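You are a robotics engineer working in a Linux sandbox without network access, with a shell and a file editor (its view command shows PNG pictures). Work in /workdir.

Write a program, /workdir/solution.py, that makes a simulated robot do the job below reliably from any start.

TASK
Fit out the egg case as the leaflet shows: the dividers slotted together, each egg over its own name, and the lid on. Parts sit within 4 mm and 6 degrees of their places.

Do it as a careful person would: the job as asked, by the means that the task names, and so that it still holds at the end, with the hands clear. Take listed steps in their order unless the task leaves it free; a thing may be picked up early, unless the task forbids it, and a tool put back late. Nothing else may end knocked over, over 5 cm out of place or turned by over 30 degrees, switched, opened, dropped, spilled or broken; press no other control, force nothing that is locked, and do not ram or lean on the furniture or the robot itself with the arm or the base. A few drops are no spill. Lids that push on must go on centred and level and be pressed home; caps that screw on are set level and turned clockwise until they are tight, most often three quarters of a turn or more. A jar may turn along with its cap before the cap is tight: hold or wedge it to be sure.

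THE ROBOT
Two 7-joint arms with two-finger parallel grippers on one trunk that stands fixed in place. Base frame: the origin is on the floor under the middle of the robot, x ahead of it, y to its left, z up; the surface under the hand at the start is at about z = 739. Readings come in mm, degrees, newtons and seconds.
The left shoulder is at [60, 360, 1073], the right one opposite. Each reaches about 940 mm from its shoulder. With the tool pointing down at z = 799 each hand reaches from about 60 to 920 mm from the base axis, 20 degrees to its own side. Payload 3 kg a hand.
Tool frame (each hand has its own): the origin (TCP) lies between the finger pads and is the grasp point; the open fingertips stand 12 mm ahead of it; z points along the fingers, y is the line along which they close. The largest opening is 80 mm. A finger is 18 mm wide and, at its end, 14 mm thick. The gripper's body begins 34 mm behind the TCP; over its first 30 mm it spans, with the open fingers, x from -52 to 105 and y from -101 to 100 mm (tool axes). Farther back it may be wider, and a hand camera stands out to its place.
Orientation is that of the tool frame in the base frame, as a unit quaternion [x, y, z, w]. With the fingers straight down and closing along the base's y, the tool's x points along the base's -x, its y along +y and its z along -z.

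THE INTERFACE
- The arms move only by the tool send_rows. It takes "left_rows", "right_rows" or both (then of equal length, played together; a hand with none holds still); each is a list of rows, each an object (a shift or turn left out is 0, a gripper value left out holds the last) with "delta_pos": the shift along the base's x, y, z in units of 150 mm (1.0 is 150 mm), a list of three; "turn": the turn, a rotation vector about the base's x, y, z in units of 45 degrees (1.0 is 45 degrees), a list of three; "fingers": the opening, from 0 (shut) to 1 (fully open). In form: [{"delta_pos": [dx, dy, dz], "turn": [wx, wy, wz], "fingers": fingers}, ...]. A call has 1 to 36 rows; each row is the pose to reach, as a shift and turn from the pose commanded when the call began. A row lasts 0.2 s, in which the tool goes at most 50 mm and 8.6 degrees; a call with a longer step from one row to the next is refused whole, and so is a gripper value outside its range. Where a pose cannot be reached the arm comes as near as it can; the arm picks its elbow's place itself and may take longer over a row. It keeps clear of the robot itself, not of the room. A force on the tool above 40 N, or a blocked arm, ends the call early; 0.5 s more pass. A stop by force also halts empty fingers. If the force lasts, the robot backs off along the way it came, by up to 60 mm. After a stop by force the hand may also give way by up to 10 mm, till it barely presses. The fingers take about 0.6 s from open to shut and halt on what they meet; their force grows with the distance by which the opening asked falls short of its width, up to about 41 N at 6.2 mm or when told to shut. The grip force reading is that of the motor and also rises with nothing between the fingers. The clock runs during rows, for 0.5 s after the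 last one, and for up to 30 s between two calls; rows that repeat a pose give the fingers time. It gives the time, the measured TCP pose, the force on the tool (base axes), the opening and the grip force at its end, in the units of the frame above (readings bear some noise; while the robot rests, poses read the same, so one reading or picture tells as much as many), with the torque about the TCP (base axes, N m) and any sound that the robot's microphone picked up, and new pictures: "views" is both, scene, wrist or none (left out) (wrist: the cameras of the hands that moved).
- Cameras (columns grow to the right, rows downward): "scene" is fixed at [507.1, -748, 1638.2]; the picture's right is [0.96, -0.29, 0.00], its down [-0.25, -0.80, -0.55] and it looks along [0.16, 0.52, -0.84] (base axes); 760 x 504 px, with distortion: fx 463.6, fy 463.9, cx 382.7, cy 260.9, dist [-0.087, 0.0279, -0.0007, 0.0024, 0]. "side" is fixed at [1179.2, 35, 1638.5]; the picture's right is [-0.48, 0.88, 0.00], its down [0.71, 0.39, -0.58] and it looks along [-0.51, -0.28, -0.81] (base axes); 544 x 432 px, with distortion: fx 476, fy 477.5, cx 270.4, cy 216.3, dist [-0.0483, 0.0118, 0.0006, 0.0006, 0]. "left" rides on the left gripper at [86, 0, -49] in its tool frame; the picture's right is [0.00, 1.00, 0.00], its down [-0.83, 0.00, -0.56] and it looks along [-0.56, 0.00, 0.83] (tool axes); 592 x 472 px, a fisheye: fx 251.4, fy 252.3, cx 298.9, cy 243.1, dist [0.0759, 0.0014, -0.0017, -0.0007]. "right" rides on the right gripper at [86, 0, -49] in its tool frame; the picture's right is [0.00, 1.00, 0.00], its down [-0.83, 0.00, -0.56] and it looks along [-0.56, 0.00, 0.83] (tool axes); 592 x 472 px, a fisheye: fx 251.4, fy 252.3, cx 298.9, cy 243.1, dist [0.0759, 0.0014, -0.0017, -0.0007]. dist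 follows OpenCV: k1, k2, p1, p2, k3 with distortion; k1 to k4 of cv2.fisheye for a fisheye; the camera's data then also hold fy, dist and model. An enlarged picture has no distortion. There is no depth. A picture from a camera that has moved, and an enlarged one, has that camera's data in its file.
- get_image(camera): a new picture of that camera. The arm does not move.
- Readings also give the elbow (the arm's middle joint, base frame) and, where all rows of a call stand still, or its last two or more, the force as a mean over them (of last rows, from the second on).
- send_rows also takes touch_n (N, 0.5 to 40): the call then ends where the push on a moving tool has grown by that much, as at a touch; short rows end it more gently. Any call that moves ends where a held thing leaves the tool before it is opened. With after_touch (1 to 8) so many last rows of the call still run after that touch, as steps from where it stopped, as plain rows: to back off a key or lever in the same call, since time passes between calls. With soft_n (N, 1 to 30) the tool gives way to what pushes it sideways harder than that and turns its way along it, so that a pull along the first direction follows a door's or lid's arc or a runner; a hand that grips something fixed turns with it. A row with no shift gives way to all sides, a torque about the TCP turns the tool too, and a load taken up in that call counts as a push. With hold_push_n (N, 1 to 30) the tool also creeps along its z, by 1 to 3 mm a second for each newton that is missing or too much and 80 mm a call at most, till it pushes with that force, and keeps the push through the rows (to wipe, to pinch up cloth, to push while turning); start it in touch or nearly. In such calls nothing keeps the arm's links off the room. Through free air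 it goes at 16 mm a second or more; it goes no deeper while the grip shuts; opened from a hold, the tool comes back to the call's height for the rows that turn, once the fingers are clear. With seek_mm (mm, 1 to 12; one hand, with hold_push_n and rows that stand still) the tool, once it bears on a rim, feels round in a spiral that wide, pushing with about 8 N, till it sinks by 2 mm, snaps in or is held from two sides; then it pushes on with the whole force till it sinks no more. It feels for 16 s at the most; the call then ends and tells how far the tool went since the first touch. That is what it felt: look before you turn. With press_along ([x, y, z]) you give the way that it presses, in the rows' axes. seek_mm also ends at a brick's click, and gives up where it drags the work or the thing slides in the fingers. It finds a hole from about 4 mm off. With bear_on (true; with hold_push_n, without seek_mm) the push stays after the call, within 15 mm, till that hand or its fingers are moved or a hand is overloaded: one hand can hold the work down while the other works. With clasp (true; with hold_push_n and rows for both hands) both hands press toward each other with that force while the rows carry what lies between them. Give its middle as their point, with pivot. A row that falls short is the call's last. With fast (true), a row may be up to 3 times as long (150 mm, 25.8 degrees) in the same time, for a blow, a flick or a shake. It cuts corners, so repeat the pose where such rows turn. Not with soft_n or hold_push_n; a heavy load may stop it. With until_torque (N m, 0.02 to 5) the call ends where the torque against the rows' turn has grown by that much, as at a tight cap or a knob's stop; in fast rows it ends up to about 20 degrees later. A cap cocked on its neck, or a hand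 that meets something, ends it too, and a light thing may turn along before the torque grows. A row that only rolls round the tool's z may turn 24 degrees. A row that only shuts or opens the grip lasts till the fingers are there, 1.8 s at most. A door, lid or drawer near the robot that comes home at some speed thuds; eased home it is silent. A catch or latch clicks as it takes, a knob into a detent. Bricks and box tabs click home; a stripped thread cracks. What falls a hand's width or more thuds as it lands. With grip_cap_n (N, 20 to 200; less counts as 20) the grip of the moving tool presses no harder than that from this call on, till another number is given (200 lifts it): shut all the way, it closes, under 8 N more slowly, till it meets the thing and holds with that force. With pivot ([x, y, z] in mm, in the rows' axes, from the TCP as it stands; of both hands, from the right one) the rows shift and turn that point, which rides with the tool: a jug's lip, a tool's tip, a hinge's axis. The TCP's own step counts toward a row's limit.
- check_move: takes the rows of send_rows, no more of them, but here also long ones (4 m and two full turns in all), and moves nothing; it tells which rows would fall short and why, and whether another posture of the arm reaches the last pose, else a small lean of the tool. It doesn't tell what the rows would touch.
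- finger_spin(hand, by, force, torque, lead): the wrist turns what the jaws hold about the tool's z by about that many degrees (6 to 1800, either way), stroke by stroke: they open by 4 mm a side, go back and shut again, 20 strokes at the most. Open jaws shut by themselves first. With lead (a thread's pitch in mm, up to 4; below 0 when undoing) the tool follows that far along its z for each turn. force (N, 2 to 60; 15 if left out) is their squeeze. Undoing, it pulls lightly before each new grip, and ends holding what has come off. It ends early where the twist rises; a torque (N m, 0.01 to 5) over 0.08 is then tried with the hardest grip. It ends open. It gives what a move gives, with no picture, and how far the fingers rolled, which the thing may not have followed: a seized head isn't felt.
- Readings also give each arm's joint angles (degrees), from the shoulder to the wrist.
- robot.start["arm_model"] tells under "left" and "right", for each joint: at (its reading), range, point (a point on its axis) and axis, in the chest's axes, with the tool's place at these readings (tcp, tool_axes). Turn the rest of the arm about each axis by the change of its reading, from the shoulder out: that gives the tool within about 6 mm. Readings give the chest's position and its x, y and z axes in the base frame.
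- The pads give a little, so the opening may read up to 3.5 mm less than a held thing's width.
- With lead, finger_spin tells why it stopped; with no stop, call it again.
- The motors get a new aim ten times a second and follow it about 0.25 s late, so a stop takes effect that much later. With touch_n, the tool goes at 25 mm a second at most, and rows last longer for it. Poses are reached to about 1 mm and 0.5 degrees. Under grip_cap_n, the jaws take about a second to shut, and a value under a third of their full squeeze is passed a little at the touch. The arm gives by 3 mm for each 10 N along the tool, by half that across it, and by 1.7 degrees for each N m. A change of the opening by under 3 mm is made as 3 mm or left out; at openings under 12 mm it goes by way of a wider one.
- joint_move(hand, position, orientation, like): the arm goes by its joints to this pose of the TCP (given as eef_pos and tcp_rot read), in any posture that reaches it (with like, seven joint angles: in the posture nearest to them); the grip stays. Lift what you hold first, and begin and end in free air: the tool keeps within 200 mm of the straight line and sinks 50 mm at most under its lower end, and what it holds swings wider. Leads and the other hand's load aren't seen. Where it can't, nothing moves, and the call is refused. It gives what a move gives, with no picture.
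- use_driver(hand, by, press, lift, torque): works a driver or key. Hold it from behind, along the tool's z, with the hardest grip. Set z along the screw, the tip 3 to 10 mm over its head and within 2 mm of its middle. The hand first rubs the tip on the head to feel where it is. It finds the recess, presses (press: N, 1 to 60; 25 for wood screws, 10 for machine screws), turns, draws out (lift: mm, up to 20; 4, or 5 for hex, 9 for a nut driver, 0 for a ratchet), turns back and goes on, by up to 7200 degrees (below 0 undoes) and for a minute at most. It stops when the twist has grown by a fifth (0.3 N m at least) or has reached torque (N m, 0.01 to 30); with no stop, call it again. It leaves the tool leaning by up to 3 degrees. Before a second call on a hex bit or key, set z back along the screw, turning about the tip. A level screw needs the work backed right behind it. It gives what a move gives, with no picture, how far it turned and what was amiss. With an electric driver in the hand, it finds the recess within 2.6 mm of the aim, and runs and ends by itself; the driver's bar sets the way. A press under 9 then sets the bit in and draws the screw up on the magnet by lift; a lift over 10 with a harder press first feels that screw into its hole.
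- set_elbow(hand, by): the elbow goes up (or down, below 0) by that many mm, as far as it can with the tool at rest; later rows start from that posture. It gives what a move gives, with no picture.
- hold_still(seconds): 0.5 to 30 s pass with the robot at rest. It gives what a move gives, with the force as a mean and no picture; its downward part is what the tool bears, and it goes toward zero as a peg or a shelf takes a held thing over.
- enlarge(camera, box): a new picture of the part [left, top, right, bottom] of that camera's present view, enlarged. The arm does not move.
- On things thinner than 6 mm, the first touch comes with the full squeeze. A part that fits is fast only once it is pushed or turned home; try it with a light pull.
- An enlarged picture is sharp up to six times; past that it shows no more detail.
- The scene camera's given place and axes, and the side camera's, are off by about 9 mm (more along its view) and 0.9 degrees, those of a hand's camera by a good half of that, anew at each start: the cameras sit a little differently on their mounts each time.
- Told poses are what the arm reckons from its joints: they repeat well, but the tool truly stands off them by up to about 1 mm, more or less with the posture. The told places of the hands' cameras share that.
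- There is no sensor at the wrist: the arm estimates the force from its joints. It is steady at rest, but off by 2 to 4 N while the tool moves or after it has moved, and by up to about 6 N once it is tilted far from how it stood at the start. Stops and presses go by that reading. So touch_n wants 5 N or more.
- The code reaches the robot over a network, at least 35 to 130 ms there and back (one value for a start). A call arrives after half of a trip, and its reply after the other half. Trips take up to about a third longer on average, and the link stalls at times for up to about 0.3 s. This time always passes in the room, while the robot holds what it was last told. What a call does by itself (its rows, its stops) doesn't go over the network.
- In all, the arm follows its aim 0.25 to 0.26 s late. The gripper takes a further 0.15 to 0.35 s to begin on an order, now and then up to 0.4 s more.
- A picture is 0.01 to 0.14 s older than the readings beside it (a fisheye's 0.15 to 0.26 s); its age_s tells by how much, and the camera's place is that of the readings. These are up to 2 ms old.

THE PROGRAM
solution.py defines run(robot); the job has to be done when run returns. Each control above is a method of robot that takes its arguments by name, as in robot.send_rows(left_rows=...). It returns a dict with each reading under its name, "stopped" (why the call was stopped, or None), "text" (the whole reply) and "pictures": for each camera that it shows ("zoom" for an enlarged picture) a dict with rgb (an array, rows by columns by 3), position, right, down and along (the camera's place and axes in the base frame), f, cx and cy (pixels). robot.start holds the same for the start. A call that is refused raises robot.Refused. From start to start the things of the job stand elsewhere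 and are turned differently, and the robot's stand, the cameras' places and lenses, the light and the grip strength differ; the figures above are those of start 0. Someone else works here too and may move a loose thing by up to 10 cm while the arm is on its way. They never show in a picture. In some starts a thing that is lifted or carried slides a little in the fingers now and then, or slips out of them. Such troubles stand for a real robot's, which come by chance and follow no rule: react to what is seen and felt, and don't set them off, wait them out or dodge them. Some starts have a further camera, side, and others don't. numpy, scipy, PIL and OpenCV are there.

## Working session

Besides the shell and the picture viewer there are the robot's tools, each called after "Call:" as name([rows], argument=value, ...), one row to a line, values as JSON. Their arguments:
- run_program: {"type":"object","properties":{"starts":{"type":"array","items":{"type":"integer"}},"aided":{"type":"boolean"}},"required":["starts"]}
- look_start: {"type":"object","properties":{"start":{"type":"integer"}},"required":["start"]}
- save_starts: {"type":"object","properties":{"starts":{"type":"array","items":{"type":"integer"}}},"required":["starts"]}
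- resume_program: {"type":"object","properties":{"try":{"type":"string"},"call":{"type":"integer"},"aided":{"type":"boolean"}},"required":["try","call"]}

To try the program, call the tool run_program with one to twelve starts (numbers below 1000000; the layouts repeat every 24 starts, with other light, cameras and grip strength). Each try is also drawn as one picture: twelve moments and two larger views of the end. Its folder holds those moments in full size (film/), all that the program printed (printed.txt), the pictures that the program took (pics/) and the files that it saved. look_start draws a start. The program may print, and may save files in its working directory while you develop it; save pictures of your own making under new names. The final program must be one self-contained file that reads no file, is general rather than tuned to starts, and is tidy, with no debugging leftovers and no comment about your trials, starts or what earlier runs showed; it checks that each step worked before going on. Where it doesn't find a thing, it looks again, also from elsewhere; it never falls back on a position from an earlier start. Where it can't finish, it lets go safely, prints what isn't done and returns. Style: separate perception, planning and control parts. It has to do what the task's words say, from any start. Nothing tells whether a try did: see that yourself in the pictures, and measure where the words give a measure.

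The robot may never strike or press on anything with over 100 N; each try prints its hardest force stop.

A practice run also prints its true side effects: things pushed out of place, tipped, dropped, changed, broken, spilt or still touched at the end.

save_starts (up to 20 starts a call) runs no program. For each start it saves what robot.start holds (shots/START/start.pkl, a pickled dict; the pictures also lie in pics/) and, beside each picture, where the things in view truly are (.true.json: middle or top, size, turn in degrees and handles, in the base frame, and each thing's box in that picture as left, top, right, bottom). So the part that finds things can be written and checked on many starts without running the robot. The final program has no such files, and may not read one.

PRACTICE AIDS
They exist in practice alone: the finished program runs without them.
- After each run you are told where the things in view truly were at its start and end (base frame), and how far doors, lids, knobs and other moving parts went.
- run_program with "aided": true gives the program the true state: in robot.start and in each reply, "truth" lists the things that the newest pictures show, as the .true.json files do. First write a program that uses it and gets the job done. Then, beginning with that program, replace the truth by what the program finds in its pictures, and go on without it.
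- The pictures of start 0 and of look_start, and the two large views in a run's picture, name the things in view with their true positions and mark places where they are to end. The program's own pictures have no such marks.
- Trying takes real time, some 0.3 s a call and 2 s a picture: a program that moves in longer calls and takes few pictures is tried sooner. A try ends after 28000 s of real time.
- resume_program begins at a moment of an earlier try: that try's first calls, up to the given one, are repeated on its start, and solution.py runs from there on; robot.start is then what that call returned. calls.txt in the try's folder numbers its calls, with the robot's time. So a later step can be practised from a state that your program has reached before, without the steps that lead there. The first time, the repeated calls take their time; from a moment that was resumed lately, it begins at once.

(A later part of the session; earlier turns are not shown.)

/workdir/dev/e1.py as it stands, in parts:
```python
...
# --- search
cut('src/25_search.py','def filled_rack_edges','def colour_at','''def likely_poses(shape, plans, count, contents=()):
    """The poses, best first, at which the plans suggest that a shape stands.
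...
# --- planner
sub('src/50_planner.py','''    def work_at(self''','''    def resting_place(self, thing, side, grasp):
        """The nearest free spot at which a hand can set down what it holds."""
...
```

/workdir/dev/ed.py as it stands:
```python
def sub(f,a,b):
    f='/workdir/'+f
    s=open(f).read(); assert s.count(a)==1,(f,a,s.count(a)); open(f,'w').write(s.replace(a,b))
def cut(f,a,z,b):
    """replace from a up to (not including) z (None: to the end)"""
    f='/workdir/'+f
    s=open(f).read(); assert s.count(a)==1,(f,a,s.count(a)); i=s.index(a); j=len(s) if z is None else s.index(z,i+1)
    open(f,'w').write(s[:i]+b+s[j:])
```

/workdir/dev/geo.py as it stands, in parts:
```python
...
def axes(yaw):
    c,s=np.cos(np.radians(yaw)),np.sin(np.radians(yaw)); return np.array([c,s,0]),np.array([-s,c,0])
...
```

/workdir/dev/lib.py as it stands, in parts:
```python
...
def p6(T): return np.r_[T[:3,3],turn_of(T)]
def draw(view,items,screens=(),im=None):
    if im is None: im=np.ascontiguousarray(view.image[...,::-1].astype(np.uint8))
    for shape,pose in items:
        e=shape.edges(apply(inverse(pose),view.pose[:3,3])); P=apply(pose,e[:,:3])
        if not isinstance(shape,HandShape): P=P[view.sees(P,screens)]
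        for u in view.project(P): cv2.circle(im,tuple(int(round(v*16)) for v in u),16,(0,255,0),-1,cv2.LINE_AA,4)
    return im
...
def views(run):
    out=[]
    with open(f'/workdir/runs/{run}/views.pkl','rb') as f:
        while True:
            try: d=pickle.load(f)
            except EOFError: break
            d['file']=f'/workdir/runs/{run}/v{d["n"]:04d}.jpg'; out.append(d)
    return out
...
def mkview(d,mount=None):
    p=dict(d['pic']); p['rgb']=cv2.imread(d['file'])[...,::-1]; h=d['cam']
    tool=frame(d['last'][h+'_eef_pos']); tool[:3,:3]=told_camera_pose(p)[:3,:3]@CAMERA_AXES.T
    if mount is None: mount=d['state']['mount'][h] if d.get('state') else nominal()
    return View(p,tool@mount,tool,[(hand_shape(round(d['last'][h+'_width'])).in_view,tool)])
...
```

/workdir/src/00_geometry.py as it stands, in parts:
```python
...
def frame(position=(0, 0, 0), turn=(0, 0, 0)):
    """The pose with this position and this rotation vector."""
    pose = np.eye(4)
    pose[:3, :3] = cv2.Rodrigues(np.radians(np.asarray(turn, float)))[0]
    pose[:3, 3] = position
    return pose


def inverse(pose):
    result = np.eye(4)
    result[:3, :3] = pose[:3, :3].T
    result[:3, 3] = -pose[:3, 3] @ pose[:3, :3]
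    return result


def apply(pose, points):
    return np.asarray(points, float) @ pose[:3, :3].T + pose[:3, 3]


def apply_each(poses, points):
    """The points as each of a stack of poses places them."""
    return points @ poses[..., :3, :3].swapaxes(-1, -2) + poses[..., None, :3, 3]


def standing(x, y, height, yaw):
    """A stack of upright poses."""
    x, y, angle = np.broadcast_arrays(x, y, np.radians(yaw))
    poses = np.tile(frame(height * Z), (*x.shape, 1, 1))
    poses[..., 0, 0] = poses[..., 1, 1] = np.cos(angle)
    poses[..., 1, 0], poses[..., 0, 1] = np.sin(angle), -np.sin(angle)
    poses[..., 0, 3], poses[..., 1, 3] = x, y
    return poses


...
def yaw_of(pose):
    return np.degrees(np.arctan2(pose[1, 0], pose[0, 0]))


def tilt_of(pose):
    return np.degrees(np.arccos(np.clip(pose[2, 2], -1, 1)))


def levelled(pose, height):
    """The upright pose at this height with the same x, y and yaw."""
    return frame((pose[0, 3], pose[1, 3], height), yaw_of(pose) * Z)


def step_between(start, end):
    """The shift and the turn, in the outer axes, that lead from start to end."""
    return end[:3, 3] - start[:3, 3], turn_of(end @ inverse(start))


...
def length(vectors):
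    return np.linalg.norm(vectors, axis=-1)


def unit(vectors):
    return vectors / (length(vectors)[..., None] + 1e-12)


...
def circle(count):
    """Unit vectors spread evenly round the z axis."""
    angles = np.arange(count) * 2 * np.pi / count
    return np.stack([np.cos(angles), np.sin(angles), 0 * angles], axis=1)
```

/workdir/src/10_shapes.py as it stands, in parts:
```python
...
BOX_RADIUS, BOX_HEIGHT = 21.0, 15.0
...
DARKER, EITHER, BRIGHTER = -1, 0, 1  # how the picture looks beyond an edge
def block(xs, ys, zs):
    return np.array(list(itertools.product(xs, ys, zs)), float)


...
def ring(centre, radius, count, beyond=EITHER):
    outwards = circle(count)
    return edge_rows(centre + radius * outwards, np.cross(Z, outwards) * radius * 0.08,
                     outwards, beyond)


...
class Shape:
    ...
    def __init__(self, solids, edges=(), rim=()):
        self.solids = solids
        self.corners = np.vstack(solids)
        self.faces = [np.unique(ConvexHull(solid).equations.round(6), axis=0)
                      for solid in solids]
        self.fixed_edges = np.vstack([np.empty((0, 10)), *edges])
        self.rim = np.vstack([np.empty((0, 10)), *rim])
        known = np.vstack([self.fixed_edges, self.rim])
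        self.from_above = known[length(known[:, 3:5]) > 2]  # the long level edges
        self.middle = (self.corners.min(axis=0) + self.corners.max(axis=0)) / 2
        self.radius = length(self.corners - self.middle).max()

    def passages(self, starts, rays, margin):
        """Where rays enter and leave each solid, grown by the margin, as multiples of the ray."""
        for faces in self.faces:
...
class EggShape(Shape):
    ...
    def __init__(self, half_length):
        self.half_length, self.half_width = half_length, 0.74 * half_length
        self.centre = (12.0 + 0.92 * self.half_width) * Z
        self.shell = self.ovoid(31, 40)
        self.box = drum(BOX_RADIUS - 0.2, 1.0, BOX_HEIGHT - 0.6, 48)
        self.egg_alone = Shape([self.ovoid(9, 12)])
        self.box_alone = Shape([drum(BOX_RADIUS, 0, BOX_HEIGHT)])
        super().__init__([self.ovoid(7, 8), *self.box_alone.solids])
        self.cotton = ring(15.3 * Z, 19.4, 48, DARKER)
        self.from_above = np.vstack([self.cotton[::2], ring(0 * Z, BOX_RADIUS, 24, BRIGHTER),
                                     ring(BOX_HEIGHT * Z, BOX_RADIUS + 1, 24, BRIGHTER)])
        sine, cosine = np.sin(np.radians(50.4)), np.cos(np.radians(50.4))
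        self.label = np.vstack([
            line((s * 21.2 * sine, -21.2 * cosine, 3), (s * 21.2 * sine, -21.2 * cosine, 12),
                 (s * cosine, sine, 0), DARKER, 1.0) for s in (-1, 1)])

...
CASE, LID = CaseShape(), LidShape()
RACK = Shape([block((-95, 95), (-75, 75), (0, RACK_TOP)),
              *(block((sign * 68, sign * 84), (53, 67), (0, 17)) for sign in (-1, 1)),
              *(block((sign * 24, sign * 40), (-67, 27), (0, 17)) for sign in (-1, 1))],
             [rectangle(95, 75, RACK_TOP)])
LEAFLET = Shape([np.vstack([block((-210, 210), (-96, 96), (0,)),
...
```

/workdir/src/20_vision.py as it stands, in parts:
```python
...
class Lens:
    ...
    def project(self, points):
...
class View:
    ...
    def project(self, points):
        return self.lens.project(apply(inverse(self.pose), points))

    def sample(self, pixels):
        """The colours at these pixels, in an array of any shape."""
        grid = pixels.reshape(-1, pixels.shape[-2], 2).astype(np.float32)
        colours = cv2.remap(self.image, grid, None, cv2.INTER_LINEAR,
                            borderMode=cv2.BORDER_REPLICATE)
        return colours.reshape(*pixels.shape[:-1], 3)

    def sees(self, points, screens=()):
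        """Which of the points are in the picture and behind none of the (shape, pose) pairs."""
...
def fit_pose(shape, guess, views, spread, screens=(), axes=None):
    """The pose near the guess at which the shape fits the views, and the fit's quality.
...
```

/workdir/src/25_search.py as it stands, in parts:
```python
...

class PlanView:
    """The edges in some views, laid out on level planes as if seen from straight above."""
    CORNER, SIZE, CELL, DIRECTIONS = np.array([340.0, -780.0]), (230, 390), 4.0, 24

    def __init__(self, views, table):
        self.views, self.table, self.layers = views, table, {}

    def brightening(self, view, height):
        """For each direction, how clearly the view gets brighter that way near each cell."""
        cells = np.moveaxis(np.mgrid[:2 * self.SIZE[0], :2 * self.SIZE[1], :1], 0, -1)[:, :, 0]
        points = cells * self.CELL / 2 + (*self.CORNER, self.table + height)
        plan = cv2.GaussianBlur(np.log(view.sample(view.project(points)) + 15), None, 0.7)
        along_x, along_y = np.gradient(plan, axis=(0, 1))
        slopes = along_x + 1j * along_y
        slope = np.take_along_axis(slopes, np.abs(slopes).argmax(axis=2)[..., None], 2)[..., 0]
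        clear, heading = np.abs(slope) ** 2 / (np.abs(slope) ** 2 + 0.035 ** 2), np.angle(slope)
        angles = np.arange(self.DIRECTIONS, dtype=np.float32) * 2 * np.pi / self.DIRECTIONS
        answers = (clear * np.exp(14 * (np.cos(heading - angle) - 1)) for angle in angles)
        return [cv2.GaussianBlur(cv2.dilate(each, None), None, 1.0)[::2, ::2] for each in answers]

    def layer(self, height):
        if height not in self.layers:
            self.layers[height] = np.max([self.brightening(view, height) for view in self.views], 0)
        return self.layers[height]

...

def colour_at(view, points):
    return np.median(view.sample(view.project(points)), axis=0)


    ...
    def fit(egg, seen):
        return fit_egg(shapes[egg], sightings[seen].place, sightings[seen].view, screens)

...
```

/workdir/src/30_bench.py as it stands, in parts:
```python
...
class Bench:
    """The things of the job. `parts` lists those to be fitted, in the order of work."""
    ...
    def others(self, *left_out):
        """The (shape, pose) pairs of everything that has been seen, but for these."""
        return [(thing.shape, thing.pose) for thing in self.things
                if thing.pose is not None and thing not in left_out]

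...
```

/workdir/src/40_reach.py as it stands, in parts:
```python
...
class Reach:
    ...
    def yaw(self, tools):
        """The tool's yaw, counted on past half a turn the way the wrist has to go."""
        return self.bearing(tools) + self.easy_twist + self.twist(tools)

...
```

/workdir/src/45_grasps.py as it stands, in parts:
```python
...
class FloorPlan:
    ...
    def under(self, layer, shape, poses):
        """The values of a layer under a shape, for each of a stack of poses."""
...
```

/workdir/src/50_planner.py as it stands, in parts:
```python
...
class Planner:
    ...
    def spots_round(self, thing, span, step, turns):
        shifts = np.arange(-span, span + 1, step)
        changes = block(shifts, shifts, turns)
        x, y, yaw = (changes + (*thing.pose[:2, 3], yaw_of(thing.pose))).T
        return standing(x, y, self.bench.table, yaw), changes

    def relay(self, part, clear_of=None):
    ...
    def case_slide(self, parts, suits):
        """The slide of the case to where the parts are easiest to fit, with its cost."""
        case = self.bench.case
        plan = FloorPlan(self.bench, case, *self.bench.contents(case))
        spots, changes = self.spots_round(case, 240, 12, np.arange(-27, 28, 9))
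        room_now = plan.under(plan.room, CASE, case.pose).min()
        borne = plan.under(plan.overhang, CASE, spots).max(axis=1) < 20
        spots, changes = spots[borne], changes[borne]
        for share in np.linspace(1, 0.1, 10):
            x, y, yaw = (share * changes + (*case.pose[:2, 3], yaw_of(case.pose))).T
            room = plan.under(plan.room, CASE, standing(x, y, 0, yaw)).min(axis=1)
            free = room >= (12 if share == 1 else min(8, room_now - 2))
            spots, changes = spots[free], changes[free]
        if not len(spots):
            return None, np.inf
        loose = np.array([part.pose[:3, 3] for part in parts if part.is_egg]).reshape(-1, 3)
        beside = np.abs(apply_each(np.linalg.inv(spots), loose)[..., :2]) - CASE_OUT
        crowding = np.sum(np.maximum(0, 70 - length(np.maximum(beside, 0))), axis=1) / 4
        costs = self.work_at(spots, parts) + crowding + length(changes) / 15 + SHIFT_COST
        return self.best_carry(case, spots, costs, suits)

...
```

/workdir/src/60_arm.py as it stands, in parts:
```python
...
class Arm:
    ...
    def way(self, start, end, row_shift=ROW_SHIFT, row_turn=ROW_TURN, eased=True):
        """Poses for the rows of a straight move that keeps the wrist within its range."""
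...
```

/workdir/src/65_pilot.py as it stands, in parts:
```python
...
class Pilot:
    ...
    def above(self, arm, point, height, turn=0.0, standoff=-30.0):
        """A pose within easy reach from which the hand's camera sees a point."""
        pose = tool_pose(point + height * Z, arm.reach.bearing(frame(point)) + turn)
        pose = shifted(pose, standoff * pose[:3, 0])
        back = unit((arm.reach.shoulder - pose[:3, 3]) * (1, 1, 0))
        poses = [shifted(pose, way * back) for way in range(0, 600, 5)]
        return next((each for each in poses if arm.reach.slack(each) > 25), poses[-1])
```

View /workdir/pics/a.png

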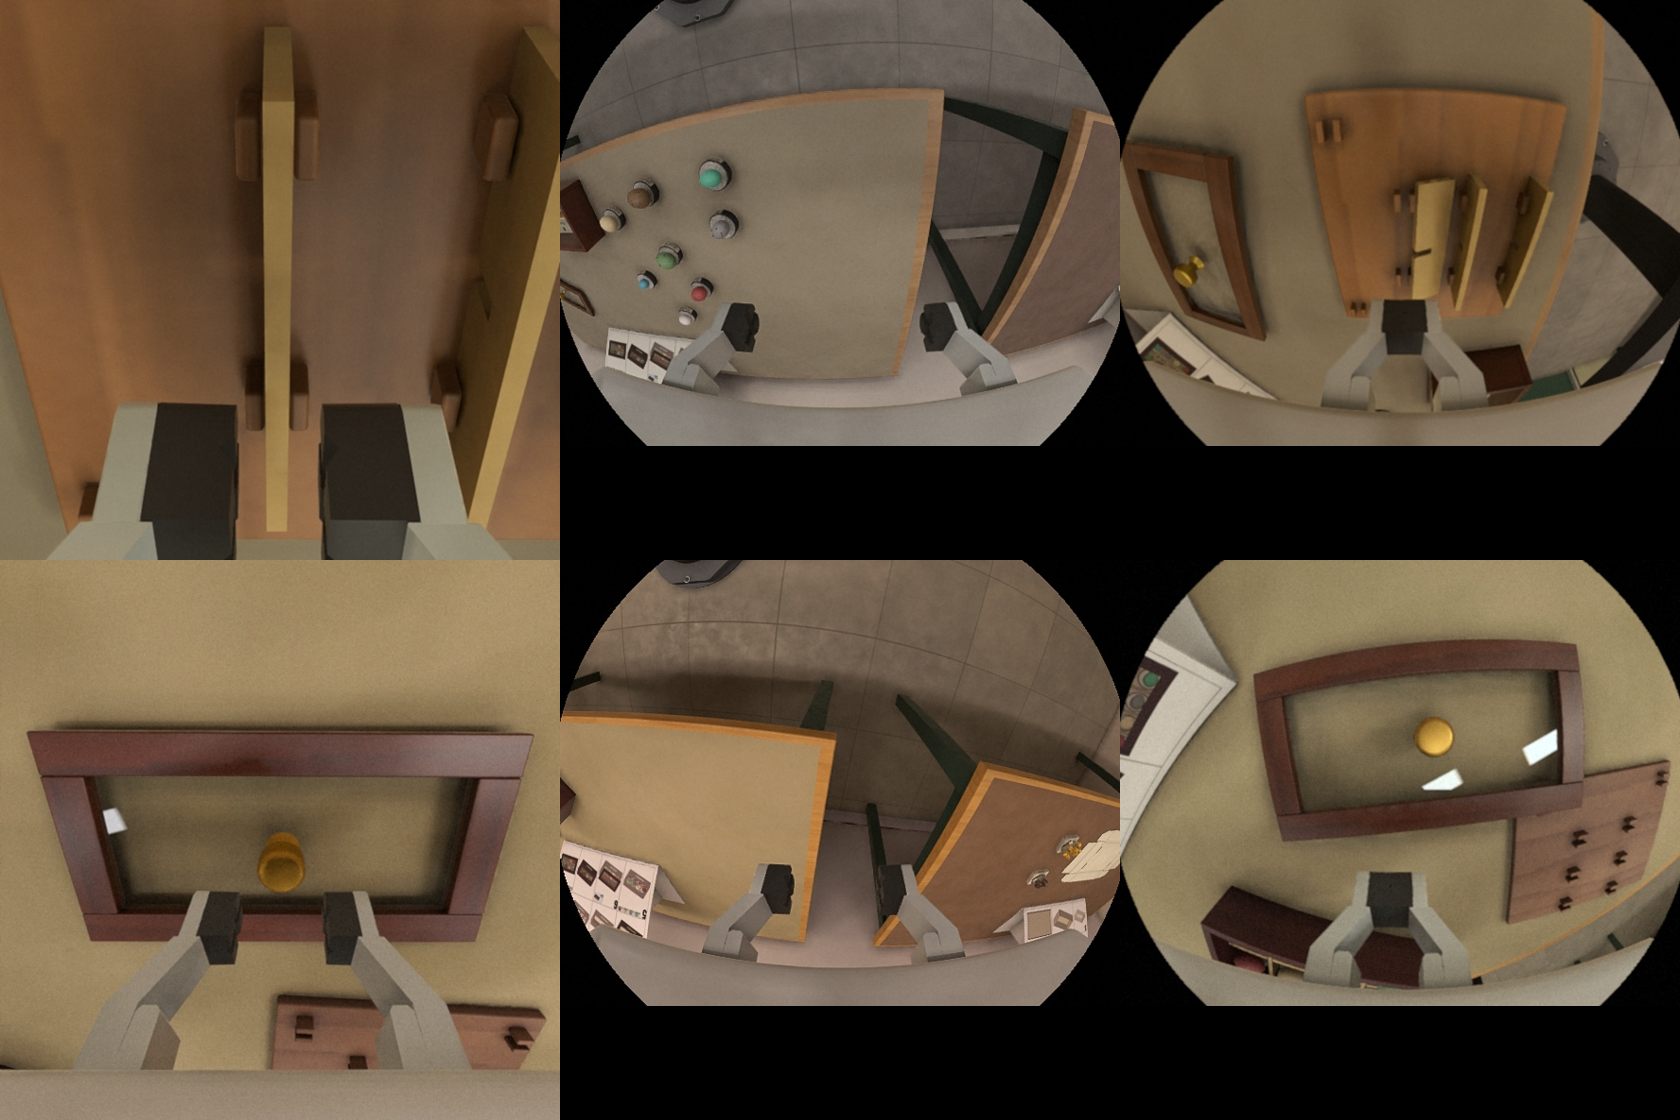

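```bash
cd /workdir && cp -r src /tmp/src_before_hunt && cd dev && python3 - <<'E'
from ed import *
# ---- geometry
sub('src/00_geometry.py','''def standing(x, y, height, yaw):
    """A stack of upright poses."""
    x, y, angle = np.broadcast_arrays(x, y, np.radians(yaw))
    poses = np.tile(frame(height * Z), (*x.shape, 1, 1))
    poses[..., 0, 0] = poses[..., 1, 1] = np.cos(angle)
    poses[..., 1, 0], poses[..., 0, 1] = np.sin(angle), -np.sin(angle)
    poses[..., 0, 3], poses[..., 1, 3] = x, y
    return poses
''','''def frames(positions, angles):
    """A stack of poses, each turned about x, then y, then z by its three angles."""
    poses = np.tile(np.eye(4), (len(angles), 1, 1))
    poses[:, :3, 3] = positions
    for (first, second), angle in zip(((1, 2), (2, 0), (0, 1)), np.radians(angles).T):
        rows = (poses[:, first, :3] + 1j * poses[:, second, :3]) * np.exp(1j * angle)[:, None]
        poses[:, first, :3], poses[:, second, :3] = rows.real, rows.imag
    return poses


def standing(places, height):
    """A stack of upright poses, from rows of x, y and yaw."""
    return frames(places * (1, 1, 0) + height * Z, places * Z)
''')
sub('src/50_planner.py','''        x, y, yaw = (changes + (*thing.pose[:2, 3], yaw_of(thing.pose))).T
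        return standing(x, y, self.bench.table, yaw), changes
''','''        return standing(place_of(thing.pose) + changes, self.bench.table), changes
''')
sub('src/50_planner.py','''            x, y, yaw = (share * changes + (*case.pose[:2, 3], yaw_of(case.pose))).T
            room = plan.under(plan.room, CASE, standing(x, y, 0, yaw)).min(axis=1)
''','''            on_the_way = standing(place_of(case.pose) + share * changes, self.bench.table)
            room = plan.under(plan.room, CASE, on_the_way).min(axis=1)
''')
sub('src/00_geometry.py','''def tilt_of(pose):''','''def place_of(pose):
    return np.r_[pose[:2, 3], yaw_of(pose)]


def tilt_of(pose):''')
sub('src/00_geometry.py','''def step_between(start, end):''','''def axes_at(origin, across, up):
    """The pose whose y and z axes point these two ways, which are square to each other."""
    pose = frame(origin)
    pose[:3, :3] = unit(np.array([np.cross(across, up), across, up])).T
    return pose


def step_between(start, end):''')
# ---- shapes
sub('src/10_shapes.py','''              *(block((sign * 68, sign * 84), (53, 67), (0, 17)) for sign in (-1, 1)),
              *(block((sign * 24, sign * 40), (-67, 27), (0, 17)) for sign in (-1, 1))],
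''','''              *(block((-8, 8), (-6.5, 6.5), (0, 17)) + (sign * x, y, 0)
                for x, y in zip((76, 32, 32, 32), RACK_SLOTS) for sign in (-1, 1))],
''')
sub('src/10_shapes.py','''        known = np.vstack([self.fixed_edges, self.rim])
        self.from_above = known[length(known[:, 3:5]) > 2]  # the long level edges
''','''        self.sketch = np.vstack([self.fixed_edges, self.rim])  # hidden edges included
        self.from_above = self.sketch[length(self.sketch[:, 3:5]) > 2]  # the long level ones
''')
sub('src/10_shapes.py','''                                     ring(BOX_HEIGHT * Z, BOX_RADIUS + 1, 24, BRIGHTER)])
''','''                                     ring(BOX_HEIGHT * Z, BOX_RADIUS + 1, 24, BRIGHTER)])
        self.sketch = self.from_above
''')
# ---- search
cut('src/25_search.py','class PlanView:','    def layer(self, height):','''DIRECTIONS = 24


def brightening(image, faint):
    """For each direction, how clearly an image gets brighter that way at each pixel."""
    down, right = np.gradient(cv2.GaussianBlur(np.log(image + 15), None, 0.7), axis=(0, 1))
    slopes = down + 1j * right
    slope = np.take_along_axis(slopes, np.abs(slopes).argmax(axis=2)[..., None], 2)[..., 0]
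    clear, heading = np.abs(slope) ** 2 / (np.abs(slope) ** 2 + faint ** 2), np.angle(slope)
    angles = np.arange(DIRECTIONS, dtype=np.float32) * 2 * np.pi / DIRECTIONS
    return np.array([clear * np.exp(14 * (np.cos(heading - angle) - 1)) for angle in angles])


def widened(layer, reach):
    square = np.ones((2 * round(reach) + 1,) * 2, np.uint8)
    return cv2.GaussianBlur(cv2.dilate(layer, square), None, reach)


class PlanView:
    """The edges in some views, laid out on level planes as if seen from straight above."""
    CORNER, SIZE, CELL = np.array([340.0, -780.0]), (230, 390), 4.0

    def __init__(self, views, table):
        self.views, self.table, self.layers = views, table, {}

    def laid_out(self, view, height):
        cells = np.moveaxis(np.mgrid[:2 * self.SIZE[0], :2 * self.SIZE[1], :1], 0, -1)[:, :, 0]
        points = cells * self.CELL / 2 + (*self.CORNER, self.table + height)
        return [widened(layer, 1.0)[::2, ::2]
                for layer in brightening(view.sample(view.project(points)), 0.035)]

''')
sub('src/25_search.py','np.max([self.brightening(view, height) for view in self.views], 0)','np.max([self.laid_out(view, height) for view in self.views], 0)')
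s=open('/workdir/src/25_search.py').read().replace('self.DIRECTIONS','DIRECTIONS'); open('/workdir/src/25_search.py','w').write(s)
sub('src/25_search.py','''def colour_at(view, points):''','''class StrayEdges:
    """The edges in a view that none of the known (shape, pose) pairs accounts for."""

    def __init__(self, view, known, point):
        per_mm = view.lens.focal[0] / length(point - view.pose[:3, 3])
        self.view, self.per_mm = view, min(per_mm, 1.5)
        self.scale = self.per_mm / per_mm
        image = cv2.resize(view.image, None, None, self.scale, self.scale, cv2.INTER_AREA)
        stray = np.pad(np.ones(np.subtract(image.shape[:2], 2), np.float32), 1)
        for shape, pose in known:
            edges = shape.edges(apply(inverse(pose), view.pose[:3, 3]))
            middles, halves = self.pieces(edges[view.sees(apply(pose, edges[:, :3]))], pose)
            ends = np.stack([middles - 2 * halves, middles + 2 * halves], axis=1)
            cv2.polylines(stray, list(ends.astype(np.int32)), False, 0, round(2.5 * self.per_mm))
        self.layers = np.maximum(*np.split(brightening(image, 0.025), 2)) * stray
        self.within = functools.lru_cache(maxsize=1)(lambda reach: np.array(
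            [np.pad(widened(layer, reach * self.per_mm), 1) for layer in self.layers]))

    def pieces(self, edges, poses):
        seen = inverse(self.view.pose) @ poses
        middles, ends = (self.scale * (self.view.lens.project(apply_each(seen, points)) + 0.5)
                         for points in (edges[:, :3], edges[:, :3] + edges[:, 3:6]))
        return middles, ends - middles

    def score(self, edges, poses, reach):
        """For each of the poses, the share of the edges that lie within reach of stray ones."""
        layers, (middles, halves) = self.within(reach), self.pieces(edges, poses)
        ways = np.rint(np.arctan2(-halves[..., 1], halves[..., 0]) / np.pi * len(layers))
        cells = np.clip(middles + 1, 0, np.subtract(layers.shape[:0:-1], 1)).astype(int)
        return layers[ways.astype(int) % len(layers), cells[..., 1], cells[..., 0]].mean(axis=-1)


def tumbled_poses(shape, place, doubt, views, known):
    """Poses, best first, at which a thing may lie that fell near an upright pose on the table.

    Many poses are drawn at random, and the best of them climb to where they fit better.
    """
    random = np.random.default_rng(0)
    strays = [StrayEdges(view, known, place[:3, 3]) for view in views]
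    edges = random.permutation(shape.sketch) - np.r_[shape.middle, np.zeros(7)]

    def scores(poses, count, reach):
        return sum(np.sqrt(stray.score(edges[:count], poses, reach)) for stray in strays)

    spread, best = (doubt, doubt, 20, 10 if shape is LID else 100, 7, 25), []
    for _ in range(60):
        draws = random.standard_t(3, (5000, 6)) * spread
        draws[:, 2] = abs(draws[:, 2])
        poses = place @ frames(draws[:, :3], draws[:, 3:])
        best += list(poses[np.argsort(-scores(poses, 20, 3.0))[:5]])
    for reach in np.repeat((3.0, 2.0, 1.2, 0.7), 5):
        steps = random.normal(size=(40, 6)) * (random.random((40, 6)) < 0.5) * reach
        steps *= np.r_[3, 1, 1.5, np.degrees(1.5 / shape.leverage)] * np.arange(40)[:, None] / 25
        poses = np.array(best)[:, None] @ frames(steps[:, :3], steps[:, 3:])
        worth = scores(poses, 60, reach)
        best = poses[np.arange(len(poses)), worth.argmax(axis=1)]
        best = best[np.argsort(-worth.max(axis=1))[:round(0.93 * len(best))]]
    distinct = []
    for pose in best:
        if all(length((pose - other)[:3, 3]) + shape.radius * length(
                np.cross(pose[:3, 2], other[:3, 2])) / 4 > 5 for other in distinct):
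            distinct.append(pose)
    return [pose @ frame(-shape.middle) for pose in distinct]


def fit_fallen(shape, place, doubt, views, known):
    """The pose and fit quality of a thing that fell near a place and may lie any way."""
    turns = np.arange(0, 360, 20)[:, None] * Z if isinstance(shape, EggShape) else [0 * Z]
    middle = frame(shape.middle)
    lookalikes = [middle @ frame(turn=flip * X) @ frame(turn=turn) @ inverse(middle)
                  for flip in (0, 180) for turn in turns]
    spread = np.r_[3, 2, 2, np.degrees(2 / shape.leverage)]
    pose, quality = max((fit_pose(shape, guess @ change, views, spread, known, guess @ middle)
                         for guess in tumbled_poses(shape, place, doubt, views, known)[:8]
                         for change in lookalikes), key=lambda fit: fit[1])
    if pose[:3, 0] @ place[:3, 0] < 0 and not isinstance(shape, EggShape):
        pose = pose @ frame(turn=180 * Z)
    return pose, quality


def colour_at(view, points):''')
sub('src/10_shapes.py','''        self.radius = length(self.corners - self.middle).max()
''','''        self.radius = length(self.corners - self.middle).max()
        # How far it reaches from each of its axes.
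        self.leverage = length(np.cross(self.corners[:, None] - self.middle, np.eye(3))).max(axis=0)
''')
E
cat > t31.py <<'E'
from lib import *
import time
run='016_start18'; vs=views(run); d=vs[-1]; v=mkview(d)
st=d['state']; b=Bench(); b.table=st['table']
for t in b.things: t.pose=st['things'][t.name][0]
th=b.dividers[1]
t=time.time(); pose,q=fit_fallen(th.shape,levelled(th.pose,b.table),35,[v],b.others(th)); print(p6(inverse(b.rack.pose)@pose),q,time.time()-t)
im=draw(v,[(th.shape,pose)])
v2=mkview(vs[-3]); im2=draw(v2,[])
for u in v2.project(apply(b.rack.pose,RACK.corners[RACK.corners[:,2]>10])): cv2.circle(im2,tuple(int(x) for x in u),3,(0,255,0),-1)
cv2.imwrite('/tmp/1.png',cv2.resize(im[150:350,220:420],None,fx=3.5,fy=3.5)); cv2.imwrite('/tmp/2.png',im2)
E
python3 t31.py; cd ..; python3 dev/mont.py pics/a.png 2 700 0 /tmp/1.png /tmp/2.png
```

```text
[-10.47  15.06  12.16 172.48   0.13  33.83] 0.6561769282268317 3.0713844299316406
```

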